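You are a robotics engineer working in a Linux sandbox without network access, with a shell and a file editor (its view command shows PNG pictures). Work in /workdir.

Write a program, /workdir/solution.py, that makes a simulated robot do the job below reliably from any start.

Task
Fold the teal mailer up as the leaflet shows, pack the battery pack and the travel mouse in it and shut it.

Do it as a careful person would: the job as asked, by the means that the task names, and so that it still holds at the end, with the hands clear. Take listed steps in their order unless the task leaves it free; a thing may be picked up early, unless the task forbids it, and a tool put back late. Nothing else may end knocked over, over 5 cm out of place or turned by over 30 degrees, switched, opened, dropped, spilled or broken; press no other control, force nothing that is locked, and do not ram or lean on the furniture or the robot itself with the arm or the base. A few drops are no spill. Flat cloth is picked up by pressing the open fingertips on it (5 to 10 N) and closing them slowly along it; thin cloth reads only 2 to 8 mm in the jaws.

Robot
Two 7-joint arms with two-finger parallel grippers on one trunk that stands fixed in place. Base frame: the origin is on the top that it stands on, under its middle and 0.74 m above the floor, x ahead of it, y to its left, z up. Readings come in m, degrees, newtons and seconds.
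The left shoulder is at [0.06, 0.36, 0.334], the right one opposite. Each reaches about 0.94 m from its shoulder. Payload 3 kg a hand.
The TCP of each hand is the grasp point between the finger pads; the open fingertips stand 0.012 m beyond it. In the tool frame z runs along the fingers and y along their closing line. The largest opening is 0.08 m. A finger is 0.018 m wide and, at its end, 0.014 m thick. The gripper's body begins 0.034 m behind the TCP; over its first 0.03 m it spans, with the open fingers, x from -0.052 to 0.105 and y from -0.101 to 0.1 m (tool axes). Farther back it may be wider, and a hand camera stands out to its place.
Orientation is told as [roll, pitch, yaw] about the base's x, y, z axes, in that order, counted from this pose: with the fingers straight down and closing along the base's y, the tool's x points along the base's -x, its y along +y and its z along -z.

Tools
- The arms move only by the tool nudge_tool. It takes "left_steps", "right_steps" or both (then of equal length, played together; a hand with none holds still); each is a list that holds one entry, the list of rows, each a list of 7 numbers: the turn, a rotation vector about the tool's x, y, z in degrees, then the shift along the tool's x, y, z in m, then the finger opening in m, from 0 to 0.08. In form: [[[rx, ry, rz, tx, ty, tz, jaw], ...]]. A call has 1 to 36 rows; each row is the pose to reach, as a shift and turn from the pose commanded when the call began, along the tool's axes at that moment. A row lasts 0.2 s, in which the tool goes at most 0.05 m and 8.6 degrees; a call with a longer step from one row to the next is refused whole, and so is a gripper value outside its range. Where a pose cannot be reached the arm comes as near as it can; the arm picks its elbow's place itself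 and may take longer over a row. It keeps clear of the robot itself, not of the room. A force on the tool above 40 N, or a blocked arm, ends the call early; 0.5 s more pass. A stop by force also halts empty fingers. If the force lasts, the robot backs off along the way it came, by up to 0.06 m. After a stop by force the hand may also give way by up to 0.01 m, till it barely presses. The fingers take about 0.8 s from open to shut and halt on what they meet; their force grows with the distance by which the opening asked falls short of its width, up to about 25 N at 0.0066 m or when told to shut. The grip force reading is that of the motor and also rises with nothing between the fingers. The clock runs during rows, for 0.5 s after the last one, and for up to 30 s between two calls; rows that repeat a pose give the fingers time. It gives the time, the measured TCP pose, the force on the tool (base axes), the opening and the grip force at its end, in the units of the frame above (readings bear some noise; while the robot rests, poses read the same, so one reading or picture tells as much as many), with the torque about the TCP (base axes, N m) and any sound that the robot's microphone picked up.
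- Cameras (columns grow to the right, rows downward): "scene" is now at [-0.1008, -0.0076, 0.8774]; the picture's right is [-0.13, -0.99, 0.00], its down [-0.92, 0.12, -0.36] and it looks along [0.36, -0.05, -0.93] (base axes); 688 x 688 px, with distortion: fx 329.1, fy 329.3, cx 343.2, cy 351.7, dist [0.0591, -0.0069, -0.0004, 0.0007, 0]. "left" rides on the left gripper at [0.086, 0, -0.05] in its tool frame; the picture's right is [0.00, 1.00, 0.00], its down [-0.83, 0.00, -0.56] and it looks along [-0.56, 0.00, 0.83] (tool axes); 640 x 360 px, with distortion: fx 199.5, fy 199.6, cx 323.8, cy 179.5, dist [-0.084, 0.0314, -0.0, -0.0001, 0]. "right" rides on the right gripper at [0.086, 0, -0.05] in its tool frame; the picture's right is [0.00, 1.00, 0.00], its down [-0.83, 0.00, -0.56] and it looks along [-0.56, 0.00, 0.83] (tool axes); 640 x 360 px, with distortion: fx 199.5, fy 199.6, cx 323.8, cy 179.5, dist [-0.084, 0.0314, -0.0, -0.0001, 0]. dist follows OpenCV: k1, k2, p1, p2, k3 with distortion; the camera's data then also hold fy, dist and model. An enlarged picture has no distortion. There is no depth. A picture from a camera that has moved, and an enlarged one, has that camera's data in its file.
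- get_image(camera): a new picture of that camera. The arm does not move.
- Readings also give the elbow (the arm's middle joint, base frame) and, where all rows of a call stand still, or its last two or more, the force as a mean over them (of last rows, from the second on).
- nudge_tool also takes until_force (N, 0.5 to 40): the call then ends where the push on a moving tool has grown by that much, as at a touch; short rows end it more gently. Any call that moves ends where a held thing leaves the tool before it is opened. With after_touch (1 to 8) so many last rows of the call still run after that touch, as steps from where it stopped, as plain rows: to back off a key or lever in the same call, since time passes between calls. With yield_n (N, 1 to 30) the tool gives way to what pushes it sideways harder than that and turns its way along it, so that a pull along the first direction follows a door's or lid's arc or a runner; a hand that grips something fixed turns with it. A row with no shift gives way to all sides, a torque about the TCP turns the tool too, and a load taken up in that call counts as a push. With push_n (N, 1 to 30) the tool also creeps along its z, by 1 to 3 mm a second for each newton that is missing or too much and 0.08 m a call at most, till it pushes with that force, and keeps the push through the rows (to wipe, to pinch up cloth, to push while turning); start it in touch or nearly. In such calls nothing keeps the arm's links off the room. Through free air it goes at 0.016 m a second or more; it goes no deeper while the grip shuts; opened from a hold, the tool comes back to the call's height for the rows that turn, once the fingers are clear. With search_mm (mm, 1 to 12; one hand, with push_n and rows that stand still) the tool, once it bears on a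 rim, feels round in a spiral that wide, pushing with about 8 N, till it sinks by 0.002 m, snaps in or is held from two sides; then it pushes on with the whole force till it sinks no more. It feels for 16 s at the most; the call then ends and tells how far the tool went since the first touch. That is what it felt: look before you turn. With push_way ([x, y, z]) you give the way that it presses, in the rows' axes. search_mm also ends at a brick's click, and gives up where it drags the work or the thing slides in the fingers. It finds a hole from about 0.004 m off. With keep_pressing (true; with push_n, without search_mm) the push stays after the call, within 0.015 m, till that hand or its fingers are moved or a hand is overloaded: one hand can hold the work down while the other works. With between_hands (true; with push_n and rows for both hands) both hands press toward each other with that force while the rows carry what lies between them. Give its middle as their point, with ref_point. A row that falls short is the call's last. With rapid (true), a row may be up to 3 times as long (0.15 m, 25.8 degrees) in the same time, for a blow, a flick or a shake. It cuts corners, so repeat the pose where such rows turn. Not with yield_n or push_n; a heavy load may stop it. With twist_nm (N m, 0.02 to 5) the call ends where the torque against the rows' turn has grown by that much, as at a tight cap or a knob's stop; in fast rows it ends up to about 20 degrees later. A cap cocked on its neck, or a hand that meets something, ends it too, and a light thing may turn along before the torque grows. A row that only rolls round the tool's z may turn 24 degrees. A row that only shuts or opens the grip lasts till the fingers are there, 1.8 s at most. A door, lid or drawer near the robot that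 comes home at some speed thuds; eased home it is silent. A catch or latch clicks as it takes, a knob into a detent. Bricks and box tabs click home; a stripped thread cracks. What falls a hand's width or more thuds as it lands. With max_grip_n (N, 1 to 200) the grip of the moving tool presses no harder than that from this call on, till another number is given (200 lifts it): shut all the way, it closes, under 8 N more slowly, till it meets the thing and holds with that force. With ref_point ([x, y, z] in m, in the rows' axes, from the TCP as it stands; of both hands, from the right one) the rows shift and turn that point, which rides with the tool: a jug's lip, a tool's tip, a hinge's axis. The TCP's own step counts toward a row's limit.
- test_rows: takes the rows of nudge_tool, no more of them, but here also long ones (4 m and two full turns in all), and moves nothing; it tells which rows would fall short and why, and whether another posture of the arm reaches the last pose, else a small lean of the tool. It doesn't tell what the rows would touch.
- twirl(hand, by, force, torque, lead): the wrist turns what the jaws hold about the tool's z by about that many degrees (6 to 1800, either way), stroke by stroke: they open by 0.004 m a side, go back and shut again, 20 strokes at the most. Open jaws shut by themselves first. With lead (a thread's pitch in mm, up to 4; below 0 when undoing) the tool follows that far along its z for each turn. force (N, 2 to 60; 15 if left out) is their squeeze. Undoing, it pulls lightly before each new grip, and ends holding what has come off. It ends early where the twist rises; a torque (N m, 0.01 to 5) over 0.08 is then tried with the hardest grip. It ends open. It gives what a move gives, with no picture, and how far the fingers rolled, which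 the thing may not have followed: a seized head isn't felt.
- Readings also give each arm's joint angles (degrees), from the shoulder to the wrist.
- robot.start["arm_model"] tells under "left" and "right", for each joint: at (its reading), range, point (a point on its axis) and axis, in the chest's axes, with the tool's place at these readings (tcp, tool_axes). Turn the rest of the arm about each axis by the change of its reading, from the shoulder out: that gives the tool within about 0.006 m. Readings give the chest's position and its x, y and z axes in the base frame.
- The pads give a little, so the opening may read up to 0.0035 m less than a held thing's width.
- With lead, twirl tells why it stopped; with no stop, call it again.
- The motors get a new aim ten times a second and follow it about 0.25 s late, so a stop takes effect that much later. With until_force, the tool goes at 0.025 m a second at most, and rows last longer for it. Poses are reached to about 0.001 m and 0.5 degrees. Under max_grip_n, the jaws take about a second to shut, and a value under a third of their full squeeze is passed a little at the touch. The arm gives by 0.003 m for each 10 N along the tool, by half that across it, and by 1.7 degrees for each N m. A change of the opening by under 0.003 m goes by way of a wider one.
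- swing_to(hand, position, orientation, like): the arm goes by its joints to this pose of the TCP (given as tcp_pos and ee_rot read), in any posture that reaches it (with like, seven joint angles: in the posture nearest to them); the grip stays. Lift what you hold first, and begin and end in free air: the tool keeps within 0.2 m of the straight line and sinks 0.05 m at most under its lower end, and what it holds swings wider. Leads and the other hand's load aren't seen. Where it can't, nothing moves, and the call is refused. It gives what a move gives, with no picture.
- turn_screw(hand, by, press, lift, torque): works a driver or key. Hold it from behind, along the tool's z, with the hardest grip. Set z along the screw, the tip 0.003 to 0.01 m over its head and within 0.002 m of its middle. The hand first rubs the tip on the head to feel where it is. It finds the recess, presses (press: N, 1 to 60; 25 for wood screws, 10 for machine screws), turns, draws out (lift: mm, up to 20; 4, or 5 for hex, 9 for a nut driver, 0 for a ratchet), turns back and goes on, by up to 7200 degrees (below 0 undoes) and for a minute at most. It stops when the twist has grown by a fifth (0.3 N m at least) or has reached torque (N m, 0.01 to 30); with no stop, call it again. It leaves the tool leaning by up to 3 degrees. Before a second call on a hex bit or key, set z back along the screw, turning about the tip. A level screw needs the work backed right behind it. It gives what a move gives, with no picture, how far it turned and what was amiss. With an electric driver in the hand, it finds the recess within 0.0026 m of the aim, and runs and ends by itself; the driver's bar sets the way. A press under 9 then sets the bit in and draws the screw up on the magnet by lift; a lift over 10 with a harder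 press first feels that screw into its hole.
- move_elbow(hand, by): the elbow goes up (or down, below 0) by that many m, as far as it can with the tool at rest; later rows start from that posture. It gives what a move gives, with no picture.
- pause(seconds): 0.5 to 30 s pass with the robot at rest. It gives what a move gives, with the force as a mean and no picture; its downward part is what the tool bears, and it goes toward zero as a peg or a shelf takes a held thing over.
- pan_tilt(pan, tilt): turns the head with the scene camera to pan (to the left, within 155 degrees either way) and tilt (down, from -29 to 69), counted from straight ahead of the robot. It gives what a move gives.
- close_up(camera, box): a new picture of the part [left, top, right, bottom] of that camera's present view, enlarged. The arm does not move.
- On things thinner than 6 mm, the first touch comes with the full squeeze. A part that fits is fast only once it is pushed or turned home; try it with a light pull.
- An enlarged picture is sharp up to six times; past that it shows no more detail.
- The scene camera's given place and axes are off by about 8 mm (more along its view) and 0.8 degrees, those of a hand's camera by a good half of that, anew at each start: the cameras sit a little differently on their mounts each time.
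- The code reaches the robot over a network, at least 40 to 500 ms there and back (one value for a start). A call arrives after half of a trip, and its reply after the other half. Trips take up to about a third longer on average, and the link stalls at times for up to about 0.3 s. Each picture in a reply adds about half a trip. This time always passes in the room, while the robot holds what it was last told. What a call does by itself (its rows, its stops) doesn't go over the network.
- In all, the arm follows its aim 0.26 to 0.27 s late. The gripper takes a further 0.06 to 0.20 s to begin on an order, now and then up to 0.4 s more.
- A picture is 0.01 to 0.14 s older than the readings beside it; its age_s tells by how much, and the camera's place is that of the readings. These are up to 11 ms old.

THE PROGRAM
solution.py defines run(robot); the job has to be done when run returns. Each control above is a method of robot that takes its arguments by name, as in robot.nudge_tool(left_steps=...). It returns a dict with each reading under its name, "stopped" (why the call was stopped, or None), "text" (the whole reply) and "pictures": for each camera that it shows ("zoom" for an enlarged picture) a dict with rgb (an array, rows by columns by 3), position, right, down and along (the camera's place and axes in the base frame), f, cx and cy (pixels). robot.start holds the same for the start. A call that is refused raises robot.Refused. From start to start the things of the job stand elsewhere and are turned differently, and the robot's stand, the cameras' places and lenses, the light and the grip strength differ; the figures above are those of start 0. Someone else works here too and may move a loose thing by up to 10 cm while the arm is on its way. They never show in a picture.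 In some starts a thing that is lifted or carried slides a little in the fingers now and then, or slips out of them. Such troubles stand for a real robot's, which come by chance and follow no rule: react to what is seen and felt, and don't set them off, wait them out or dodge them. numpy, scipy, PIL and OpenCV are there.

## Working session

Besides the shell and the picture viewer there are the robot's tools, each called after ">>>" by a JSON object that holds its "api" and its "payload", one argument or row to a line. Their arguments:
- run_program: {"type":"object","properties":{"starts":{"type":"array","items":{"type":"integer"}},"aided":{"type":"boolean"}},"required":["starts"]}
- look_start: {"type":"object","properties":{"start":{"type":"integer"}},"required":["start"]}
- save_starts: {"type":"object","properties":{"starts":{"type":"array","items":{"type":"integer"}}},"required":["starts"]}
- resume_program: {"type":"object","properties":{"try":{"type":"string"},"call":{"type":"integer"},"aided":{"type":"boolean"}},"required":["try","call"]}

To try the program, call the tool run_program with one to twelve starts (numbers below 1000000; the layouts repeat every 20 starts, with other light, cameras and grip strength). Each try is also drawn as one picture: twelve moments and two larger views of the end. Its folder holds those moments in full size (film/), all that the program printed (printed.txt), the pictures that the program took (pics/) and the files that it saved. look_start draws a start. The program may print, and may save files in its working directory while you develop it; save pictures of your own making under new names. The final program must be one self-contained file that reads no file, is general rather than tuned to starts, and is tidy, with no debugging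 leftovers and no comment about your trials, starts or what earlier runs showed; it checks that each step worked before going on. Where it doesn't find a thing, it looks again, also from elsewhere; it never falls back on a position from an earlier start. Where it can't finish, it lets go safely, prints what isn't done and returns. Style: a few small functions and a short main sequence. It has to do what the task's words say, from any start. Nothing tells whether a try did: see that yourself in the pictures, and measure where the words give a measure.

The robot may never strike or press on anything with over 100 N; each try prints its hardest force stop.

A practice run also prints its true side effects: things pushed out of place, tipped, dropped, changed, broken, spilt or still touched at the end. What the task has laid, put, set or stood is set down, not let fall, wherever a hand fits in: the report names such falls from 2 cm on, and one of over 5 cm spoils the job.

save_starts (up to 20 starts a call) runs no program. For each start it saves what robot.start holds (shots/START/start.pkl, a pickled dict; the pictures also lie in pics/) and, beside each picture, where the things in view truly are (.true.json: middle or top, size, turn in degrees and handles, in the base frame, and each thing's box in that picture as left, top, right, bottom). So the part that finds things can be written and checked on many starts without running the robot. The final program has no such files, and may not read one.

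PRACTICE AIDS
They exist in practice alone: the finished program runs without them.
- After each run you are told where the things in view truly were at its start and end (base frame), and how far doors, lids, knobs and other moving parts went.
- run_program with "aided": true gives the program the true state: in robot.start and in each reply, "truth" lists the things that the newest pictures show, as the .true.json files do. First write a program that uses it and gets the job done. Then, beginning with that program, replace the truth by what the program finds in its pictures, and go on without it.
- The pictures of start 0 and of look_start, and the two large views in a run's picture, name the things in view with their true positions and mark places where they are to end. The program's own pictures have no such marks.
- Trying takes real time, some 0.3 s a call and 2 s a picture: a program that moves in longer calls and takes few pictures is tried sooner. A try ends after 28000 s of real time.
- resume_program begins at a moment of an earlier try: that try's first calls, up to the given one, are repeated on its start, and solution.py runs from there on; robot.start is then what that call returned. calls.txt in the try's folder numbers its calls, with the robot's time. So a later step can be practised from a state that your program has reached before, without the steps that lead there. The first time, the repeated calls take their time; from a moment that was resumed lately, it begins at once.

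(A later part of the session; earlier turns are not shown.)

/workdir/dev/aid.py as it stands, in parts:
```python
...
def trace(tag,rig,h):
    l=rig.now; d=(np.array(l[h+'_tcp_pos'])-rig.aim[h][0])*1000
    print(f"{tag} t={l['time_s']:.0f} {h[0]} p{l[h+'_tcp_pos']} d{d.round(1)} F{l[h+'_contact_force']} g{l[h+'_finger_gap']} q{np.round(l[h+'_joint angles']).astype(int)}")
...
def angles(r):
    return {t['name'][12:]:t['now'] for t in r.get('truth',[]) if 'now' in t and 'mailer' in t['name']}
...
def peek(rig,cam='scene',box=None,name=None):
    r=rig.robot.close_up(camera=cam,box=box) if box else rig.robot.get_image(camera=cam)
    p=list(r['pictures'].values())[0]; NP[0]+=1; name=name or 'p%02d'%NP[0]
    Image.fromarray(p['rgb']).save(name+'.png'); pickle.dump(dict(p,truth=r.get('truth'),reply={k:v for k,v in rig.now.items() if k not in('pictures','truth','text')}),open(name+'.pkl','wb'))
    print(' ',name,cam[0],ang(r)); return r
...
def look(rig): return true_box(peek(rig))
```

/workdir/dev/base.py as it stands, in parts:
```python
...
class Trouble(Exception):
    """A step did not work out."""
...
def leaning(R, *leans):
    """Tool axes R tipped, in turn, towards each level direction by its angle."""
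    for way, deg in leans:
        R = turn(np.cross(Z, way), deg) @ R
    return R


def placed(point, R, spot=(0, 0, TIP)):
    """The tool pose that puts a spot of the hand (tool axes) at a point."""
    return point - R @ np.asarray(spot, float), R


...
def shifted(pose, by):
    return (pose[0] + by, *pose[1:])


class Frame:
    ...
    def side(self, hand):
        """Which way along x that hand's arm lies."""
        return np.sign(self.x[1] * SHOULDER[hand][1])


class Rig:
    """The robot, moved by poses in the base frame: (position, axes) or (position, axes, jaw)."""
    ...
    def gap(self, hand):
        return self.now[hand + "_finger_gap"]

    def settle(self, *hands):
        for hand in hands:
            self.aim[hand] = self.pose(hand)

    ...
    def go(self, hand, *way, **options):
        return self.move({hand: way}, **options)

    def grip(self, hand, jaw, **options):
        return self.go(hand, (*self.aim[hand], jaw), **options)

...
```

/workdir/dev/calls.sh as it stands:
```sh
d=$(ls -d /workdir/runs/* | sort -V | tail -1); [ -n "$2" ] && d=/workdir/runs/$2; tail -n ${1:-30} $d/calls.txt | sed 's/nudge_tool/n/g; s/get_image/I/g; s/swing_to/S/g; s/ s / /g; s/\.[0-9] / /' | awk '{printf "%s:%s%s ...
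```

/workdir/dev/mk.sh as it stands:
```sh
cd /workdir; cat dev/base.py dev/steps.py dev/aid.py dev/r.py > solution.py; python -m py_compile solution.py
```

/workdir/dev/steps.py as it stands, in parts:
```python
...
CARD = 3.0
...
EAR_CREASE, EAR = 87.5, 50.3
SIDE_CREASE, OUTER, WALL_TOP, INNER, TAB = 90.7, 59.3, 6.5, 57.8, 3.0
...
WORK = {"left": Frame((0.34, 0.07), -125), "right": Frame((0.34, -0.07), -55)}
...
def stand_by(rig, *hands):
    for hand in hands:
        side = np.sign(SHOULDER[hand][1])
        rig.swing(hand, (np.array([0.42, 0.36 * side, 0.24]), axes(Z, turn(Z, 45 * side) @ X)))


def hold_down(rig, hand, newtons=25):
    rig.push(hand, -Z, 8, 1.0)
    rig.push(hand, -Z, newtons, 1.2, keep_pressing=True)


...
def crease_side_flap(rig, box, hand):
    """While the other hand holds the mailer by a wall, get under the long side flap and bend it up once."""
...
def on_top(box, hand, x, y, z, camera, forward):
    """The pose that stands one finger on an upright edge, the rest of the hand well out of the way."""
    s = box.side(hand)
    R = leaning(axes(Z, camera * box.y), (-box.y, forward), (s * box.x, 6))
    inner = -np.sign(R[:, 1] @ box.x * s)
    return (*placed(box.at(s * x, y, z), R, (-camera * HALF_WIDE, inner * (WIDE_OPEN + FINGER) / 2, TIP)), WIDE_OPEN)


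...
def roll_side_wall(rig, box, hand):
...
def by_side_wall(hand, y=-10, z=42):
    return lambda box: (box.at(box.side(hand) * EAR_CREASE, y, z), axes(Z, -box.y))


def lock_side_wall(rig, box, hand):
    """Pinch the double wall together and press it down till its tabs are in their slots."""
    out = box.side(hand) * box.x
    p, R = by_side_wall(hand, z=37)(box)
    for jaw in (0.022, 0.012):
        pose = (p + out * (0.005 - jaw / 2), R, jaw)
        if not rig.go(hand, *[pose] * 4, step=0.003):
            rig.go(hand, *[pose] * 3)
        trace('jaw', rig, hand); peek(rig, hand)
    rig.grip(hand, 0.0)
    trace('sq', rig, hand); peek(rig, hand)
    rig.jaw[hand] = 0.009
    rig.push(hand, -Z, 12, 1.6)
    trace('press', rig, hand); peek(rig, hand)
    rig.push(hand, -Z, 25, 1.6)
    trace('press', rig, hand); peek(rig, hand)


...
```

```bash
cd /workdir; cut -c1-170 runs/053_start0/printed.txt | head -105
```

```text
  p01 s   @[0.306, -0.037, 0.002] 110.0 tilt0
push t=28 l p[0.411, 0.0303, 0.0133] d[0. 0. 0.] F[9.2, 2.8, -0.5] g0.0 q[  35   28    6  138  -11   14 -108]
lifted t=33 l p[0.3998, 0.0299, 0.0505] d[0. 0. 0.] F[5.6, 1.7, 1.0] g0.0 q[  -9   31   42  145  -11    6 -118]
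dip t=36 l p[0.4151, 0.0319, 0.0143] d[-3.4 -1.5 -0.6] F[-0.4, -0.6, -0.5] g0.0 q[   5   34   31  133  -17   25 -112]
  p02 l FW=14  @[0.306, -0.037, 0.002] 110.0 tilt0
folded t=43 l p[0.3142, 0.0294, 0.0383] d[ 1.6 -1.7  3.9] F[9.2, 1.8, 9.0] g0.0 q[ -14   35   51  149   -5   16 -120]
  p03 l FW=144 LFE=-18 RFE=-18  @[0.306, -0.036, 0.002] 110.0 tilt0
held t=70 l p[0.3124, 0.0292, 0.0365] d[-0.2 -1.9  2.1] F[5.1, 2.4, 6.1] g0.0 q[ -14   35   51  149   -5   16 -120]
  p04 s FW=87 LFE=-12 RFE=-12  @[0.305, -0.036, 0.002] 110.0 tilt0
grip t=86 r p[0.3654, -0.0408, 0.0413] d[-1.1 -0.7 -0.7] F[0.2, -0.4, 0.4] g0.0028 q[ 51  20  -3 147   5  14 -68]
down t=97 r p[0.2779, -0.0816, 0.0427] d[-1.9  0.   0.7] F[0.7, 0.3, -0.7] g0.0028 q[ 91  16 -28 159  46  10  74]
  p05 s FW=87 RFE=-12  @[0.336, -0.071, 0.002] -55.0 tilt0
hold t=117 l p[0.2765, 0.0599, 0.0152] d[0. 0. 0.] F[-4.2, 6.2, 23.2] g0.0795 q[ 54  20   0 158   2   2 -92]
peg t=131 r p[0.3417, -0.1374, 0.0288] d[0.6 1.  0.6] F[1.1, -0.4, 0.5] g0.0001 q[ -26   31   51  151  -48   31 -130]
  p06 r FW=77 LFE=-12 RFE=162  @[0.336, -0.071, 0.002] -55.0 tilt0
push t=145 r p[0.4845, -0.1462, 0.0124] d[0. 0. 0.] F[4.3, -5.0, 2.4] g0.0001 q[-10  34  30 136 -49  21 -62]
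lifted t=149 r p[0.4819, -0.1358, 0.0448] d[0. 0. 0.] F[0.7, -2.2, 1.0] g0.0001 q[-21  38  45 126 -25  48 -84]
dip t=152 r p[0.4884, -0.1517, 0.0147] d[-0.6  1.2 -0.2] F[-0.5, 0.8, 0.4] g0.0001 q[-23  38  39 136 -34  22 -82]
  p07 r LFE=-12 RBE=17 RFE=87  @[0.337, -0.071, 0.002] -55.0 tilt0
folded t=159 r p[0.4379, -0.075, 0.025] d[-0.2  1.4 -0.1] F[0.1, 0.5, 1.2] g0.0001 q[-14  38  43 134 -30  30 -74]
  p08 r LFE=-12 RBE=165 RFE=87  @[0.337, -0.071, 0.002] -55.0 tilt0
  p09 s FW=77 RBE=88 RFE=87  @[0.337, -0.071, 0.002] -55.0 tilt0
grip t=179 r p[0.3051, -0.1239, 0.0421] d[-0.3 -0.3  0.1] F[0.4, 0.5, 0.8] g0.0029 q[ 43  12   0 165  -1   4 -80]
down t=184 r p[0.2806, 0.0814, 0.0426] d[ 0.8 -0.2  0.6] F[0.2, 0.3, -0.7] g0.0029 q[ 75  25 -10 137  14  19  -1]
  p10 s FW=87 LFE=-12 RBE=88 RFE=87  @[0.339, 0.071, 0.002] -126.0 tilt0
hold t=198 r p[0.2781, -0.0604, 0.0151] d[0. 0. 0.] F[-4.0, -6.2, 23.6] g0.0797 q[ 59  20  -2 158  12   2 -99]
peg t=212 l p[0.3448, 0.1374, 0.0277] d[ 0.1 -0.3 -0.5] F[-0.3, 0.1, -0.5] g0.0 q[ -25   31   50  150  -48   32 -131]
  p11 l FW=78 LFE=163 RBE=88 RFE=87  @[0.339, 0.071, 0.002] -126.0 tilt0
push t=225 l p[0.4907, 0.1473, 0.0119] d[0. 0. 0.] F[7.1, 4.5, -0.7] g0.0 q[ -9  34  28 135 -48  22 -65]
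lifted t=230 l p[0.4735, 0.118, 0.0482] d[0. 0. 0.] F[0.2, -0.6, -0.9] g0.0 q[-19  38  44 126 -24  47 -85]
dip t=233 l p[0.4956, 0.154, 0.0142] d[ 0.3  0.1 -0.7] F[-0.3, -0.4, 0.6] g0.0 q[-22  38  38 135 -32  22 -85]
  p12 l LFE=88 RBE=88 RFE=87  @[0.34, 0.071, 0.002] -126.0 tilt0
folded t=240 l p[0.4433, 0.0776, 0.0242] d[-0.1 -0.5 -0.9] F[-0.2, -0.7, -0.2] g0.0 q[-13  38  41 133 -28  31 -76]
  p13 l LFE=88 RBE=88 RFE=87  @[0.34, 0.071, 0.002] -126.0 tilt0
  p14 s FW=78 LFE=88 RBE=88 RFE=87  @[0.34, 0.071, 0.002] -126.0 tilt0
grip t=258 r p[0.28, 0.084, 0.0415] d[ 0.4  0.7 -0.5] F[0.5, -0.8, 1.5] g0.0029 q[ 65  25  -1 137   1  19   8]
  p15 l FW=82 LFE=88 RBE=88 RFE=87  @[0.337, 0.071, 0.034] -126.0 tilt8
  p16 l FW=90 LFE=88 LIW=4 LOW=8 LWT=4 RBE=88 RFE=87  @[0.337, 0.071, 0.002] -126.0 tilt0
up t=279 l p[0.3975, 0.16, 0.1182] d[1.5 0.6 0.4] F[-1.1, 1.8, 0.9] g0.0 q[-15   7  34 149  45  46  37]
  p17 l FW=90 LFE=89 LIW=6 LOW=84 LWT=7 RBE=88 RFE=87  @[0.337, 0.072, 0.002] -126.0 tilt0
  p18 l FW=90 LFE=88 LOW=41 RBE=88 RFE=87  @[0.337, 0.072, 0.002] -126.0 tilt0
  p19 s FW=88 LFE=88 LOW=41 RBE=88 RFE=87  @[0.337, 0.072, 0.002] -126.0 tilt0
low t=306 l p[0.527, -0.0836, 0.0138] d[0.8 0.4 0.5] F[0.4, -0.6, 1.0] g0.07 q[ 41  46   3 101  -2  37 -81]
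push t=309 l p[0.5189, -0.0775, 0.0141] d[0. 0. 0.] F[4.3, -1.7, 0.2] g0.0707 q[ 41  44   3 103  -3  35 -80]
lifted t=312 l p[0.5244, -0.0828, 0.0552] d[0. 0. 0.] F[1.3, -0.5, 0.8] g0.0699 q[ 40  57   5  69   0  84 -83]
raised t=318 l p[0.3293, 0.0596, 0.2071] d[-0.2  0.8 -0.2] F[0.3, -0.6, 0.2] g0.07 q[ 39 -13  10 154   4  39 -80]
pressed t=325 l p[0.3516, 0.0363, 0.2089] d[0. 0. 0.] F[1.7, 0.7, 6.9] g0.0027 q[  44   -6   -6  148   50   48 -125]
  p20 r BW=89 FW=88 LFE=88 lid=12 RBE=88 RFE=87 TF=-10  @[0.336, 0.073, 0.003] -125.0 tilt1
ear2 t=335 r p[0.2871, -0.0565, 0.0647] d[0. 0. 0.] F[-7.7, 5.7, 19.8] g0.08 q[ 64  11 -15 156 -67  13 -28]
  p21 r BW=89 FW=87 LFE=88 lid=10 RBE=92 RFE=87 TF=-6  @[0.332, 0.073, 0.002] -124.0 tilt0
  p22 s BW=90 FW=87 LFE=88 lid=-5 RBE=90 RFE=87  @[0.337, 0.072, 0.002] -126.0 tilt0
90 t=354 l p[0.3911, 0.1639, 0.1237] d[-0.2  0.1  0.3] F[0.2, 2.0, 0.1] g0.0001 q[  4  -2  27 159   3  22  -7]
  p23 l LBE=-48 LFE=88 LIW=11 LOW=78 LWT=12 RBE=92 RFE=87 ROW=2  @[0.337, 0.072, 0.003] -125.0 tilt1
over t=359 l p[0.3694, 0.1335, 0.0757] d[-0.2 -0.4  1.1] F[-0.2, 1.3, 1.0] g0.0598 q[  8   9  24 158 -14  14  10]
  p24 l FW=87 LFE=89 LIW=12 LOW=86 LWT=82 RBE=92 RFE=87  @[0.336, 0.071, 0.002] -124.0 tilt0
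145 t=363 l p[0.3729, 0.1386, 0.0405] d[-0.3 -0.4  0.9] F[-0.5, -0.8, 0.2] g0.0365 q[ 15  16  14 156 -26   9  18]
  p25 l FW=87 LBE=-68 LFE=89 LIW=46 LOW=89 LWT=98 RBE=92 RFE=87  @[0.336, 0.071, 0.002] -124.0 tilt0
STOP 365.7 stopped in row 5 (left hand): the held thing left the tool; the commanded pose is now the measured one
jaw t=367 l p[0.3766, 0.143, 0.0382] d[-0.2 -0.9  1.2] F[-2.7, -2.8, 3.5] g0.0228 q[ 14  17  14 156 -26   9  17]
  p26 l FW=87 LBE=-69 LFE=89 LIW=62 LOW=89 LWT=98 RBE=92 RFE=87  @[0.336, 0.071, 0.002] -124.0 tilt0
jaw t=370 l p[0.3798, 0.1455, 0.0382] d[ 0.1 -2.4  1.2] F[-2.0, -7.5, 6.9] g0.0202 q[ 12  17  16 156 -25   8  15]
  p27 l FW=87 LBE=-71 LFE=89 LIW=70 LOW=89 LWT=93 RBE=86 RFE=86  @[0.339, 0.073, 0.002] -124.0 tilt0
sq t=372 l p[0.3799, 0.1456, 0.0382] d[ 0.2 -2.3  1.2] F[-3.1, -6.1, 8.3] g0.02 q[ 12  17  16 156 -24   9  15]
  p28 l FW=87 LBE=-71 LFE=89 LIW=70 LOW=89 LWT=92 RBE=86 RFE=86  @[0.339, 0.073, 0.002] -124.0 tilt0
press t=375 l p[0.3801, 0.1458, 0.0382] d[0. 0. 0.] F[-3.6, -4.5, 15.0] g0.0198 q[ 12  17  16 156 -24   9  15]
  p29 l FW=87 LBE=-71 LFE=89 LIW=72 LOW=89 LWT=91 RBE=86 RFE=86  @[0.339, 0.073, 0.002] -124.0 tilt0
press t=378 l p[0.3803, 0.1459, 0.0382] d[0. 0. 0.] F[-5.6, -2.7, 23.7] g0.0195 q[ 12  17  16 156 -25   9  15]
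  p30 l FW=87 LBE=-71 LFE=89 LIW=73 LOW=89 LWT=90 RBE=87 RFE=86  @[0.339, 0.073, 0.002] -124.0 tilt0
  p31 l FW=87 LBE=-68 LFE=89 LIW=74 LOW=88 LWT=83 RBE=88 RFE=86  @[0.339, 0.073, 0.002] -124.0 tilt0
  p32 s FW=87 LBE=-68 LFE=89 LIW=74 LOW=88 LWT=83 RBE=88 RFE=86  @[0.339, 0.073, 0.002] -124.0 tilt0
  p33 s BW=54 FW=87 LBE=-38 LFE=89 LIW=69 LOW=88 LWT=84 lid=-4 RBE=83 RFE=86  @[0.343, 0.077, 0.006] -126.0 tilt5
  p34 s BW=49 FW=87 LBE=-21 LFE=90 LIW=109 LOW=90 LWT=71 lid=-4 RBE=83 RFE=86  @[0.34, -0.067, 0.005] -55.0 tilt3
  p35 r BW=49 FW=87 LBE=-32 LFE=90 LIW=110 LOW=90 LWT=70 RFE=86  @[0.339, -0.067, 0.039] -55.0 tilt4
  p36 r BW=49 FW=87 LBE=-18 LFE=90 LIW=109 LOW=90 LWT=71 RBE=83 RFE=86 RIW=3 ROW=7 RWT=4  @[0.34, -0.067, 0.004] -55.0 tilt3
up t=419 r p[0.3943, -0.1562, 0.1177] d[-0.9  0.1 -0.1] F[0.7, -0.2, 0.4] g0.0 q[-14   7  34 149  46  45  36]
  p37 r BW=49 FW=87 LBE=-11 LFE=90 LIW=108 LOW=90 LWT=72 RBE=86 RFE=89 RIW=6 ROW=86 RWT=7  @[0.339, -0.068, 0.003] -55.0 tilt1
  p38 r BW=49 FW=87 LBE=-8 LFE=90 LIW=108 LOW=90 LWT=73 lid=-4 ROW=42  @[0.339, -0.068, 0.002] -55.0 tilt1
  p39 s BW=49 FW=87 LBE=-8 LFE=90 LIW=108 LOW=90 LWT=73 lid=-4 ROW=42  @[0.339, -0.068, 0.002] -55.0 tilt1
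TXT 428.1 heard: click, click
  p40 s BW=48 FW=87 LBE=-6 LFE=91 LIW=96 LOW=90 LWT=83 RFE=87 ROW=41  @[0.339, -0.07, 0.002] -55.0 tilt0
90 t=443 r p[0.3932, -0.163, 0.1233] d[ 1.5 -0.3 -0.1] F[0.8, -0.5, -1.3] g0.0 q[  5  -2  26 158   2  23  -6]
  p41 r LBE=-6 LFE=91 LIW=95 LOW=90 LWT=85 RBE=86 RFE=89 RIW=4 ROW=86 RWT=4  @[0.339, -0.07, 0.002] -55.0 tilt0
over t=448 r p[0.3715, -0.1327, 0.0759] d[ 1.  -0.3  1.3] F[0.1, -3.1, 6.7] g0.0599 q[  9   9  24 158 -13  15  10]
  p42 r BW=48 FW=87 LBE=-6 LFE=91 LIW=95 LOW=90 LWT=85 RBE=92 RFE=91 RIW=78 ROW=90 RWT=17  @[0.339, -0.071, 0.002] -55.0 tilt0
STOP 450.5 stopped in row 5 (right hand): the force on the tool passed its limit at 47 N (the readings are from after the stop); the commanded pose is now the me
STOP 451.7 stopped in row 2 (right hand): the force on the tool passed its limit at 42 N (the readings are from after the stop); the commanded pose is now the me
145 t=452 r p[0.3718, -0.1299, 0.0723] d[0. 0. 0.] F[2.5, -3.1, 11.6] g0.0535 q[  6  10  27 158 -10  13   7]
  p43 r BW=49 FW=87 LBE=-6 LFE=90 LIW=95 LOW=90 LWT=85 RBE=92 RFE=109 RIW=89 ROW=91 RWT=10  @[0.337, -0.066, 0.002] -55.0 tilt0
STOP 454.2 stopped in row 5 (right hand): the force on the tool passed its limit at 44 N (the readings are from after the stop); the commanded pose is now the me
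STOP 455.4 stopped in row 2 (right hand): the force on the tool passed its limit at 40 N (the readings are from after the stop); the commanded pose is now the me
jaw t=455 r p[0.3737, -0.129, 0.0743] d[0. 0. 0.] F[0.4, 0.2, 5.7] g0.04 q[  4  10  29 158  -9  13   5]
  p44 r BW=50 FW=86 LBE=-6 LFE=89 LIW=95 LOW=90 LWT=85 RBE=92 RFE=90 RIW=84 ROW=90 RWT=16  @[0.334, -0.06, 0.002] -55.0 tilt0
STOP 458.2 stopped in row 6 (right hand): the force on the tool passed its limit at 46 N (the readings are from after the stop); the commanded pose is now the me
STOP 459.4 stopped in row 2 (right hand): the force on the tool passed its limit at 52 N (the readings are from after the stop); the commanded pose is now the me
jaw t=459 r p[0.377, -0.1313, 0.0782] d[0. 0. 0.] F[0.1, -0.9, 6.6] g0.015 q[  4   9  28 158  -9  13   6]
  p45 r BW=51 FW=86 LBE=-13 LFE=89 LIW=95 LOW=90 LWT=85 RBE=90 RFE=89 RIW=82 ROW=88 RWT=19  @[0.331, -0.055, 0.003] -54.0 tilt1
sq t=462 r p[0.3781, -0.1307, 0.0799] d[1.1 0.6 1.7] F[1.8, 0.1, 12.6] g0.0002 q[  4   9  28 158  -9  14   6]
  p46 r BW=51 FW=86 LBE=-12 LFE=89 LIW=95 LOW=90 LWT=85 RBE=88 RFE=89 RIW=70 ROW=85 RWT=28  @[0.33, -0.053, 0.003] -54.0 tilt1
press t=465 r p[0.3781, -0.1316, 0.0797] d[0. 0. 0.] F[1.4, -0.3, 13.9] g0.0109 q[  4   9  28 158 -10  13   6]
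  p47 r BW=51 FW=86 LBE=-12 LFE=89 LIW=95 LOW=90 LWT=85 RBE=85 RFE=88 RIW=71 ROW=80 RWT=28  @[0.33, -0.053, 0.003] -54.0 tilt1
press t=468 r p[0.3783, -0.1316, 0.0795] d[0. 0. 0.] F[-2.7, -4.0, 25.2] g0.0109 q[  4   9  28 158 -10  14   6]
  p48 r BW=51 FW=86 LBE=-12 LFE=89 LIW=95 LOW=90 LWT=85 RBE=85 RFE=88 RIW=71 ROW=80 RWT=28  @[0.33, -0.053, 0.003] -54.0 tilt1
  p49 r FW=86 LBE=-11 LFE=89 LIW=95 LOW=90 LWT=85 RBE=86 RFE=89 RIW=72 ROW=85 RWT=23  @[0.33, -0.052, 0.002] -54.0 tilt1
```

```bash
cd /workdir && cut -c1-170 runs/053_start7/printed.txt | sed -n '45,85p'; sh dev/calls.sh 100 053_start0
```

```text
lifted t=296 l p[0.5274, -0.0785, 0.0564] d[0. 0. 0.] F[1.3, -1.3, -0.5] g0.0699 q[ 39  57   5  69   0  84 -82]
raised t=303 l p[0.3307, 0.0577, 0.2086] d[ 0.8 -0.8  1.3] F[0.8, -0.5, -0.4] g0.0698 q[ 38 -13  10 153   4  39 -80]
pressed t=309 l p[0.353, 0.0363, 0.2081] d[0. 0. 0.] F[2.2, 0.9, 6.1] g0.0026 q[  43   -6   -5  148   50   48 -125]
  p20 r BW=88 FW=87 LBE=86 lid=13 RBE=88 RFE=85 TF=-10  @[0.336, 0.074, 0.002] -124.0 tilt0
ear2 t=318 r p[0.2898, -0.0568, 0.0618] d[0. 0. 0.] F[-7.5, 4.1, 18.7] g0.08 q[ 73  12 -24 156 -67  10 -29]
  p21 r BW=88 FW=87 LBE=86 lid=11 RBE=92 RFE=85 TF=-7  @[0.333, 0.074, 0.002] -123.0 tilt0
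  p22 s BW=89 FW=87 LBE=86 lid=-5 RBE=89 RFE=85  @[0.339, 0.073, 0.002] -126.0 tilt0
90 t=335 l p[0.3927, 0.1659, 0.123] d[ 0.1  0.8 -0.4] F[0.6, 0.3, 0.0] g0.0 q[  5  -2  26 159   3  23  -7]
  p23 l LBE=89 LFE=89 LIW=4 LOW=84 LWT=4 RBE=90 RFE=85 ROW=2  @[0.339, 0.073, 0.003] -125.0 tilt1
over t=340 l p[0.3714, 0.1354, 0.0741] d[ 0.3  0.4 -0.5] F[0.6, 0.4, 1.4] g0.06 q[  9   9  23 158 -15  14  11]
  p24 l LBE=90 LFE=90 LIW=10 LOW=90 LWT=82 RBE=90 RFE=85  @[0.338, 0.073, 0.002] -125.0 tilt0
145 t=344 l p[0.3747, 0.1397, 0.0396] d[ 0.  -0.4  0. ] F[-0.7, -1.9, 0.3] g0.0341 q[ 15  16  14 156 -26   9  18]
  p25 l FW=87 LBE=90 LFE=90 LIW=45 LOW=90 LWT=99 RBE=90 RFE=85  @[0.34, 0.072, 0.002] -125.0 tilt0
jaw t=346 l p[0.3787, 0.1437, 0.0384] d[ 0.5 -1.3  1.4] F[-2.5, -3.6, 1.7] g0.0226 q[ 14  17  14 156 -26   9  17]
  p26 l FW=87 LBE=90 LFE=90 LIW=60 LOW=90 LWT=99 RBE=90 RFE=85  @[0.34, 0.072, 0.002] -125.0 tilt0
jaw t=348 l p[0.3803, 0.1454, 0.039] d[-0.8 -3.7  2. ] F[-4.3, -9.9, 10.4] g0.0196 q[ 12  17  16 156 -24   9  15]
  p27 l FW=87 LBE=89 LFE=89 LIW=72 LOW=89 LWT=91 RBE=90 RFE=85  @[0.341, 0.072, 0.002] -126.0 tilt0
sq t=350 l p[0.3804, 0.1456, 0.039] d[-0.7 -3.5  2. ] F[-5.8, -8.3, 11.2] g0.0191 q[ 12  17  16 156 -24   9  15]
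  p28 l FW=87 LBE=89 LFE=89 LIW=72 LOW=89 LWT=91 RBE=90 RFE=85  @[0.341, 0.072, 0.002] -126.0 tilt0
press t=353 l p[0.3807, 0.1458, 0.039] d[0. 0. 0.] F[-5.1, -6.9, 9.9] g0.0192 q[ 12  17  16 156 -24   9  15]
  p29 l FW=87 LBE=89 LFE=89 LIW=74 LOW=89 LWT=90 RBE=90 RFE=85  @[0.341, 0.072, 0.002] -126.0 tilt0
press t=356 l p[0.3809, 0.146, 0.039] d[0. 0. 0.] F[-7.3, -5.6, 22.2] g0.0192 q[ 12  17  16 156 -24   9  15]
  p30 l FW=87 LBE=89 LFE=89 LIW=76 LOW=89 LWT=88 RBE=90 RFE=85  @[0.341, 0.072, 0.002] -126.0 tilt0
  p31 l FW=87 LBE=89 LFE=89 LIW=76 LOW=89 LWT=84 RBE=90 RFE=85 ROW=2  @[0.341, 0.072, 0.004] -126.0 tilt2
  p32 s FW=87 LFE=89 LIW=76 LOW=89 LWT=84 RBE=90 RFE=85 ROW=2  @[0.341, 0.072, 0.004] -126.0 tilt2
SWINGSTOP 363.2 right stopped (right hand): the force on the tool passed its limit at 40 N (the readings are from after the stop); the command
  p33 s FW=87 LBE=89 LFE=89 LIW=106 LOW=90 LWT=67 RBE=92 RFE=85  @[0.345, 0.042, 0.051] -126.0 tilt20
STOP 368.2 stopped in row 5 (right hand): the force on the tool passed its limit at 49 N (the readings are from after the stop); the commanded pose is now the me
STOP 371.4 stopped in row 13 (left hand): the force on the tool passed its limit at 42 N (the readings are from after the stop); the commanded pose is now the me
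  p34 s BW=82 FW=87 LFE=90 LIW=108 LOW=90 LWT=72 RBE=114 RFE=85  @[0.332, -0.003, 0.046] -112.0 tilt25
Traceback (most recent call last):
  File "solution.py", line 581, in run
    crease_side_flap(rig,box,'right'); box=look(rig)
    ~~~~~~~~~~~~~~~~^^^^^^^^^^^^^^^^^
  File "solution.py", line 400, in crease_side_flap
    rig.swing(hand, shifted(before, Z * HOVER))
    ~~~~~~~~~^^^^^^^^^^^^^^^^^^^^^^^^^^^^^^^^^^
98:279n 99:279I 100:283n 101:283I 102:285n 103:286n 104:287I 105:290S 106:293n 107:295n 108:297n 109:301S 110:303n 111:305n 112:308n 113:312n 114:318n 115:321n 116:322n 117:324n 118:325I 119:329n 120:330n 121:332n 122:334n 123:335I 124:338n 125:342n 126:343n 127:343I 128:346S 129:349n 130:354n 131:354I 132:359n 133:359I 134:363n 135:363I 136:365n 137:367n 138:367I 139:369n 140:370I 141:371n 142:371I 143:375n 144:375I 145:378n 146:378I 147:381n 148:381I 149:382I 150:384n 151:387S 152:387I 153:389n 154:391n 155:395n 156:396n 157:396I 158:402S 159:404n 160:406n 161:407n 162:408I 163:410n 164:413n 165:413I 166:418n 167:419I 168:422n 169:422I 170:423I 171:428n 172:429n 173:432n 174:432I 175:435S 176:438n 177:443n 178:443I 179:448n 180:448I 181:450n 182:451n 183:452I 184:454n 185:455n 186:455I 187:458n 188:459n 189:459I 190:461n 191:461I 192:464n 193:465I 194:467n 195:468I 196:470n 197:471I 
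```

```bash
cd /workdir && sh dev/calls.sh 36 053_start7
```

```text
121:315n 122:317n 123:318I 124:319n 125:323n 126:325n 127:325I 128:328S 129:330n 130:335n 131:335I 132:339n 133:340I 134:343n 135:344I 136:346n 137:346I 138:348n 139:348I 140:350n 141:350I 142:352n 143:353I 144:355n 145:355I 146:358n 147:358I 148:359I 149:362n 150:363S 151:363I 152:364n 153:366n 154:368n 155:371n 156:371I 
```

```bash
cd /workdir && cat dev/mont.py; python dev/mont.py 2 640 runs/053_start7/p25 runs/053_start7/p31 runs/053_start7/p32 runs/053_start7/p33 2>&1 | tail -1
```

```text
import sys,glob,os
from PIL import Image,ImageDraw
# mont.py cols width names... (names relative to newest run unless they hold a slash)
cols,w=int(sys.argv[1]),int(sys.argv[2]); d=os.environ.get('D') or sorted(glob.glob('/workdir/runs/*'),key=lambda s:int(os.path.basename(s).split('_')[0]))[-1]
fs=[]
for n in sys.argv[3:]: fs+=sorted(glob.glob(n if n.startswith(('/','runs')) else f'{d}/{n}'+('' if n.endswith('.png') else '.png')))
ims=[Image.open(f).convert('RGB') for f in fs]; ims=[i.resize((w,int(i.height*w/i.width)),Image.LANCZOS) for i in ims]
rows=[ims[i:i+cols] for i in range(0,len(ims),cols)]
W=Image.new('RGB',(w*cols,sum(max(i.height for i in r) for r in rows))); y=0;k=0
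for r in rows:
    for j,i in enumerate(r):
        ImageDraw.Draw(i).text((4,2),os.path.basename(fs[k]),fill=(255,255,0)); k+=1; W.paste(i,(j*w,y))
    y+=max(i.height for i in r)
W.save('/workdir/pics/m.png')
ValueError: cannot write empty image
```

```bash
cd /workdir && D=runs/053_start7 python dev/mont.py 2 640 p25 p31 p32 p33
```

```text
(no output)
```

View /workdir/pics/m.png

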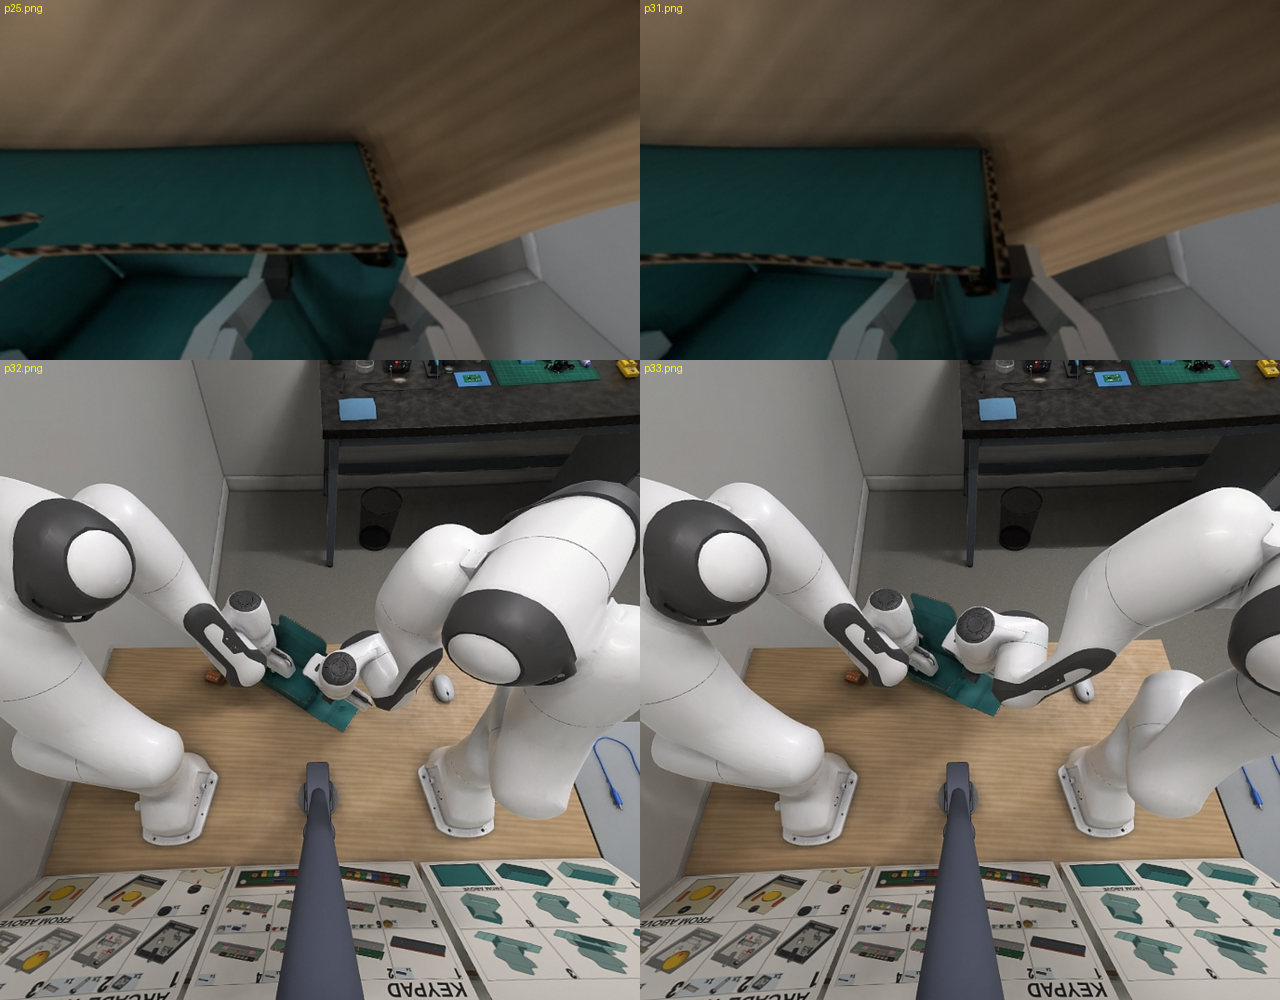

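```bash
cd /workdir && python - <<'EOF'
s=open('dev/steps.py').read()
a=s.index('def lock_side_wall(')
s=s[:a]+'''def pinch_side_wall(rig, box, hand):
    """Pinch the double wall together; leaning the hand outward lifts the tabs over the floor."""
    out = box.side(hand) * box.x
    middle, upright = by_side_wall(hand, z=41)(box)

    def pinch(jaw, lean):
        R = leaning(upright, (out, lean))
        return (*placed(middle + out * 0.005, R, (0, np.sign(R[:, 1] @ out) * max(jaw, 0.011) / 2, 0)), jaw)

    for lean in (10, 12, 14, 14):
        for way in ([pinch(0.024, 0)] * 4, [pinch(0.018, lean / 2), pinch(0.012, lean), *[pinch(0.0, lean)] * 5]):
            if not rig.go(hand, *way, step=0.003, spin=2.5):
                rig.go(hand, *way[-2:])
            trace('jaw', rig, hand); peek(rig, hand)
        rig.go(hand, *[pinch(0.0, 0)] * 3, spin=3)
        trace('sq', rig, hand); peek(rig, hand)
        if rig.gap(hand) < 0.0115:
            return
    raise Trouble("an inner wall did not come down against its outer wall")


def press_wall_top(rig, box, hand):
    """Go from gripping the double wall to bearing down on it with one finger, which drives the tabs home."""
    rig.settle(hand)
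    rest = on_top(box, hand, EAR_CREASE, -15, OUTER + CARD, -1, 3)
    rig.go(hand, (*rig.aim[hand], 0.03), (*shifted(rig.aim[hand], Z * 0.045), 0.05), shifted(rest, Z * 0.012), shifted(rest, Z * 0.006), step=0.008)
    trace('above', rig, hand); peek(rig, hand)
    hold_down(rig, hand, 22)
    trace('top', rig, hand); peek(rig, hand)


def leave_sideways(rig, box, hand):
    """Take a hand off the end of the mailer without hooking the lid's wing."""
    rig.settle(hand)
    here, out = rig.aim[hand], box.side(hand) * box.x
    rig.go(hand, shifted(here, Z * 0.012), shifted(here, Z * 0.016 + out * 0.06), shifted(here, Z * 0.12 + out * 0.09), step=0.016)
'''
open('dev/steps.py','w').write(s)
EOF
cat > dev/r.py <<'EOF'
def run(robot):
    rig=Rig(robot); box=look(rig)
    pinch_side_wall(rig,box,'left'); box=look(rig); press_wall_top(rig,box,'left')
    if angles(peek(rig,'left')).get('left wall top',0)<80: return
    leave_sideways(rig,box,'right'); box=look(rig); stand_by(rig,'right'); box=look(rig)
    rig.settle('left'); g=by_side_wall('left')(box)
    rig.go('left',shifted(rig.aim['left'],Z*.012),(*shifted(g,Z*.045),.04),g,step=.012); rig.grip('left',0.0); trace('grip',rig,'left')
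    rig.go('left',*[shifted(by_side_wall('left')(p),Z*.012) for p in (box,WORK['right'])],step=.015)
    rig.go('left',by_side_wall('left')(WORK['right']),step=.004); box=look(rig)
    crease_side_flap(rig,box,'right'); box=look(rig)
    for _ in range(3):
        rig.go('right',*[rig.aim['right']]*5); trace('still',rig,'right')
    roll_side_wall(rig,box,'right'); box=look(rig); pinch_side_wall(rig,box,'right'); box=look(rig); press_wall_top(rig,box,'right')
    peek(rig)
EOF
sh dev/mk.sh
```

```text
(no output)
```

>>> {"api": "resume_program", "payload": {
  "try": "053_start7",
  "call": 134,
  "aided": true
}}

```text
start 7: the program ran to its end; ended at 372 s after 17 calls; force stops 4, the hardest at 68 N; side effects: mailer right inner is still touched; mailer left side is still touched; picture: runs/054_start7/film.png
truly, at the start (base frame, m): teal mailer middle [0.274, 0.008, 0.002], turned 102.0 degrees; battery pack middle [0.344, 0.294, 0.008], turned 47.0 degrees; teal mailer inside top [0.27, 0.007, 0.003], turned 102.0 degrees; travel mouse middle [0.305, -0.38, 0.013], turned 96.0 degrees; teal mailer right front ear middle [0.33, 0.134, 0.002], turned to -0.0 degrees (shut 90.0, open 0.0); teal mailer front wall middle [0.355, 0.026, 0.002], turned to 0.0 degrees (shut 90.0, open 0.0); teal mailer left inner wall middle [0.314, -0.174, 0.002], turned to 0.0 degrees (shut 90.0, open 0.0); teal mailer left front ear middle [0.378, -0.083, 0.002], turned to -0.0 degrees (shut 90.0, open 0.0); teal mailer left wall top middle [0.307, -0.142, 0.002], turned to 0.0 degrees (shut 90.0, open 0.0); teal mailer left outer wall middle [0.3, -0.11, 0.002], turned to -0.0 degrees (shut 90.0, open 0.0); teal mailer right outer wall middle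 [0.248, 0.125, 0.002], turned to -0.0 degrees (shut 90.0, open 0.0); teal mailer right wall top middle [0.241, 0.157, 0.002], turned to 0.0 degrees (shut 90.0, open 0.0); teal mailer right inner wall middle [0.234, 0.189, 0.002], turned to 0.0 degrees (shut 90.0, open 0.0); teal mailer left back ear middle [0.217, -0.118, 0.002], turned to 0.0 degrees (shut 90.0, open 0.0)
truly, at the end (base frame, m): teal mailer middle [0.255, -0.014, 0.002], turned 102.0 degrees; battery pack middle [0.344, 0.294, 0.008], turned 47.0 degrees; teal mailer inside top [0.251, -0.014, 0.003], turned 102.0 degrees; travel mouse middle [0.305, -0.38, 0.013], turned 96.0 degrees; teal mailer right outer wall middle [0.229, 0.104, 0.002], turned to -0.0 degrees (shut 90.0, open 0.0); teal mailer right wall top middle [0.222, 0.136, 0.002], turned to 0.0 degrees (shut 90.0, open 0.0); teal mailer right inner wall middle [0.216, 0.168, 0.002], turned to 0.0 degrees (shut 90.0, open 0.0); teal mailer left outer wall middle [0.28, -0.131, 0.002], turned to -0.0 degrees (shut 90.0, open 0.0); teal mailer right front ear middle [0.312, 0.112, 0.002], turned to 0.1 degrees (shut 90.0, open 0.0); teal mailer left wall top middle [0.287, -0.163, 0.002], turned to 0.2 degrees (shut 90.0, open 0.0); teal mailer left back ear middle [0.198, -0.139, 0.002], turned to 0.3 degrees (shut 90.0, open 0.0); teal mailer right back ear middle [0.151, 0.078, 0.002], turned to 0.0 degrees (shut 90.0, open 0.0); teal mailer left front ear middle [0.358, -0.105, 0.002], turned to 0.3 degrees (shut 90.0, open 0.0); teal mailer back wall middle [0.173, -0.031, 0.002], turned to 0.0 degrees (shut 90.0, open 0.0); teal mailer front wall middle [0.336, 0.004, 0.002], turned to 0.2 degrees (shut 90.0, open 0.0); teal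 mailer left inner wall middle [0.294, -0.195, 0.002], turned to 0.0 degrees (shut 90.0, open 0.0)
truly, parts that move: teal mailer right front ear turns from 90 (shut) to 0 (open) degrees: -0 at the start, -0 to 0.1 on the way, 0.1 at the end; teal mailer front wall turns from 90 (shut) to 0 (open) degrees: 0 at the start, 0 to 0.2 on the way, 0.2 at the end; teal mailer left inner wall turns from 90 (shut) to 0 (open) degrees: 0 at the start, 0 to 0 on the way, 0 at the end; teal mailer left front ear turns from 90 (shut) to 0 (open) degrees: -0 at the start, -0 to 0.3 on the way, 0.3 at the end; teal mailer left wall top turns from 90 (shut) to 0 (open) degrees: 0 at the start, 0 to 0.2 on the way, 0.2 at the end; teal mailer left outer wall turns from 90 (shut) to 0 (open) degrees: -0 at the start, -0 to 0.2 on the way, -0 at the end; teal mailer right outer wall turns from 90 (shut) to 0 (open) degrees: -0 at the start, -0 to 0.1 on the way, -0 at the end; teal mailer right wall top turns from 90 (shut) to 0 (open) degrees: 0 at the start, 0 to 0 on the way, 0 at the end
  p01 s   @[0.274, 0.008, 0.002] 102.0 tilt0
STOP 353.3 stopped in row 13 (left hand): the force on the tool passed its limit at 43 N (the readings are from after the stop) (hand on the other arm); the comm
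STOP 354.5 stopped in row 3 (left hand): the force on the tool passed its limit at 68 N (the readings are from after the stop) (hand on the other arm); the comma
jaw t=354 l p[0.2909, 0.1003, 0.0439] d[0. 0. 0.] F[0.0, 1.7, -1.8] g0.0238 q[ -2  18  34 160 -51   7 -68]
  p02 l   @[0.261, -0.002, 0.002] 103.0 tilt0
STOP 357.4 stopped in row 9 (left hand): the force on the tool passed its limit at 43 N (the readings are from after the stop) (hand on the other arm); the comma
jaw t=359 l p[0.2747, 0.0997, 0.0457] d[9.6 4.5 3.7] F[18.9, 17.8, 2.7] g0.0 q[  15   19   15  154 -105   -4  -30]
  p03 l   @[0.256, -0.007, 0.002] 102.0 tilt0
STOP 360.9 stopped in row 6 (left hand): the force on the tool passed its limit at 41 N (the readings are from after the stop) (hand on the other arm); the comma
sq t=361 l p[0.2739, 0.1015, 0.0483] d[0. 0. 0.] F[0.3, 0.3, -0.5] g0.0 q[ 12  14  22 164 -53   0 -77]
  p04 l   @[0.255, -0.013, 0.002] 102.0 tilt0
  p05 s   @[0.255, -0.013, 0.002] 102.0 tilt0
above t=367 l p[0.2344, 0.1207, 0.0764] d[1.7 0.2 0.3] F[-0.7, 1.1, -0.5] g0.08 q[ -96    0  160  172   48    5 -152]
  p06 l   @[0.255, -0.013, 0.002] 102.0 tilt0
top t=371 l p[0.2342, 0.1205, 0.0284] d[0. 0. 0.] F[-0.5, -0.3, 0.6] g0.08 q[ -95  -16  165  160   97    7 -195]
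  p07 l   @[0.255, -0.014, 0.002] 102.0 tilt0
  p08 l   @[0.255, -0.014, 0.002] 102.0 tilt0
```

```bash
cd /workdir; ls -la --time-style=full-iso runs/054_start7 | head -8; cat runs/054_start7/calls.txt | head -5; wc -l runs/054_start7/calls.txt; ls runs/054_start7/film; head -12 runs/053_start7/calls.txt
```

```text
total 10584
drwxr-xr-x  4 agent agent    4096 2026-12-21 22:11:44.706631545 +0000 .
drwxr-xr-x 64 agent agent    4096 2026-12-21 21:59:56.414597649 +0000 ..
-rw-r--r--  1 agent agent    3256 1970-01-01 00:00:00.000000000 +0000 calls.txt
drwxr-xr-x  2 agent agent    4096 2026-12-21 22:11:44.694631544 +0000 film
-rw-r--r--  1 agent agent 1182752 1970-01-01 00:00:00.000000000 +0000 film.png
-rw-r--r--  1 agent agent 1426417 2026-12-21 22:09:34.246625301 +0000 p01.pkl
-rw-r--r--  1 agent agent  597867 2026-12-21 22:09:34.242625301 +0000 p01.png
1 4.5 s swing_to
2 8.8 s swing_to
3 8.9 s get_image
4 15.5 s swing_to
5 17.2 s swing_to
151 runs/054_start7/calls.txt
00_0s.png
01_22s.png
02_67s.png
03_91s.png
04_110s.png
05_135s.png
06_171s.png
07_207s.png
08_243s.png
09_287s.png
10_342s.png
11_372s.png
1 4.5 s swing_to
2 8.8 s swing_to
3 9.0 s get_image
4 15.6 s swing_to
5 17.5 s swing_to
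6 20.2 s nudge_tool
7 21.9 s nudge_tool
8 23.8 s nudge_tool
9 25.9 s nudge_tool
10 28.0 s nudge_tool
11 32.7 s nudge_tool
12 35.2 s nudge_tool
```

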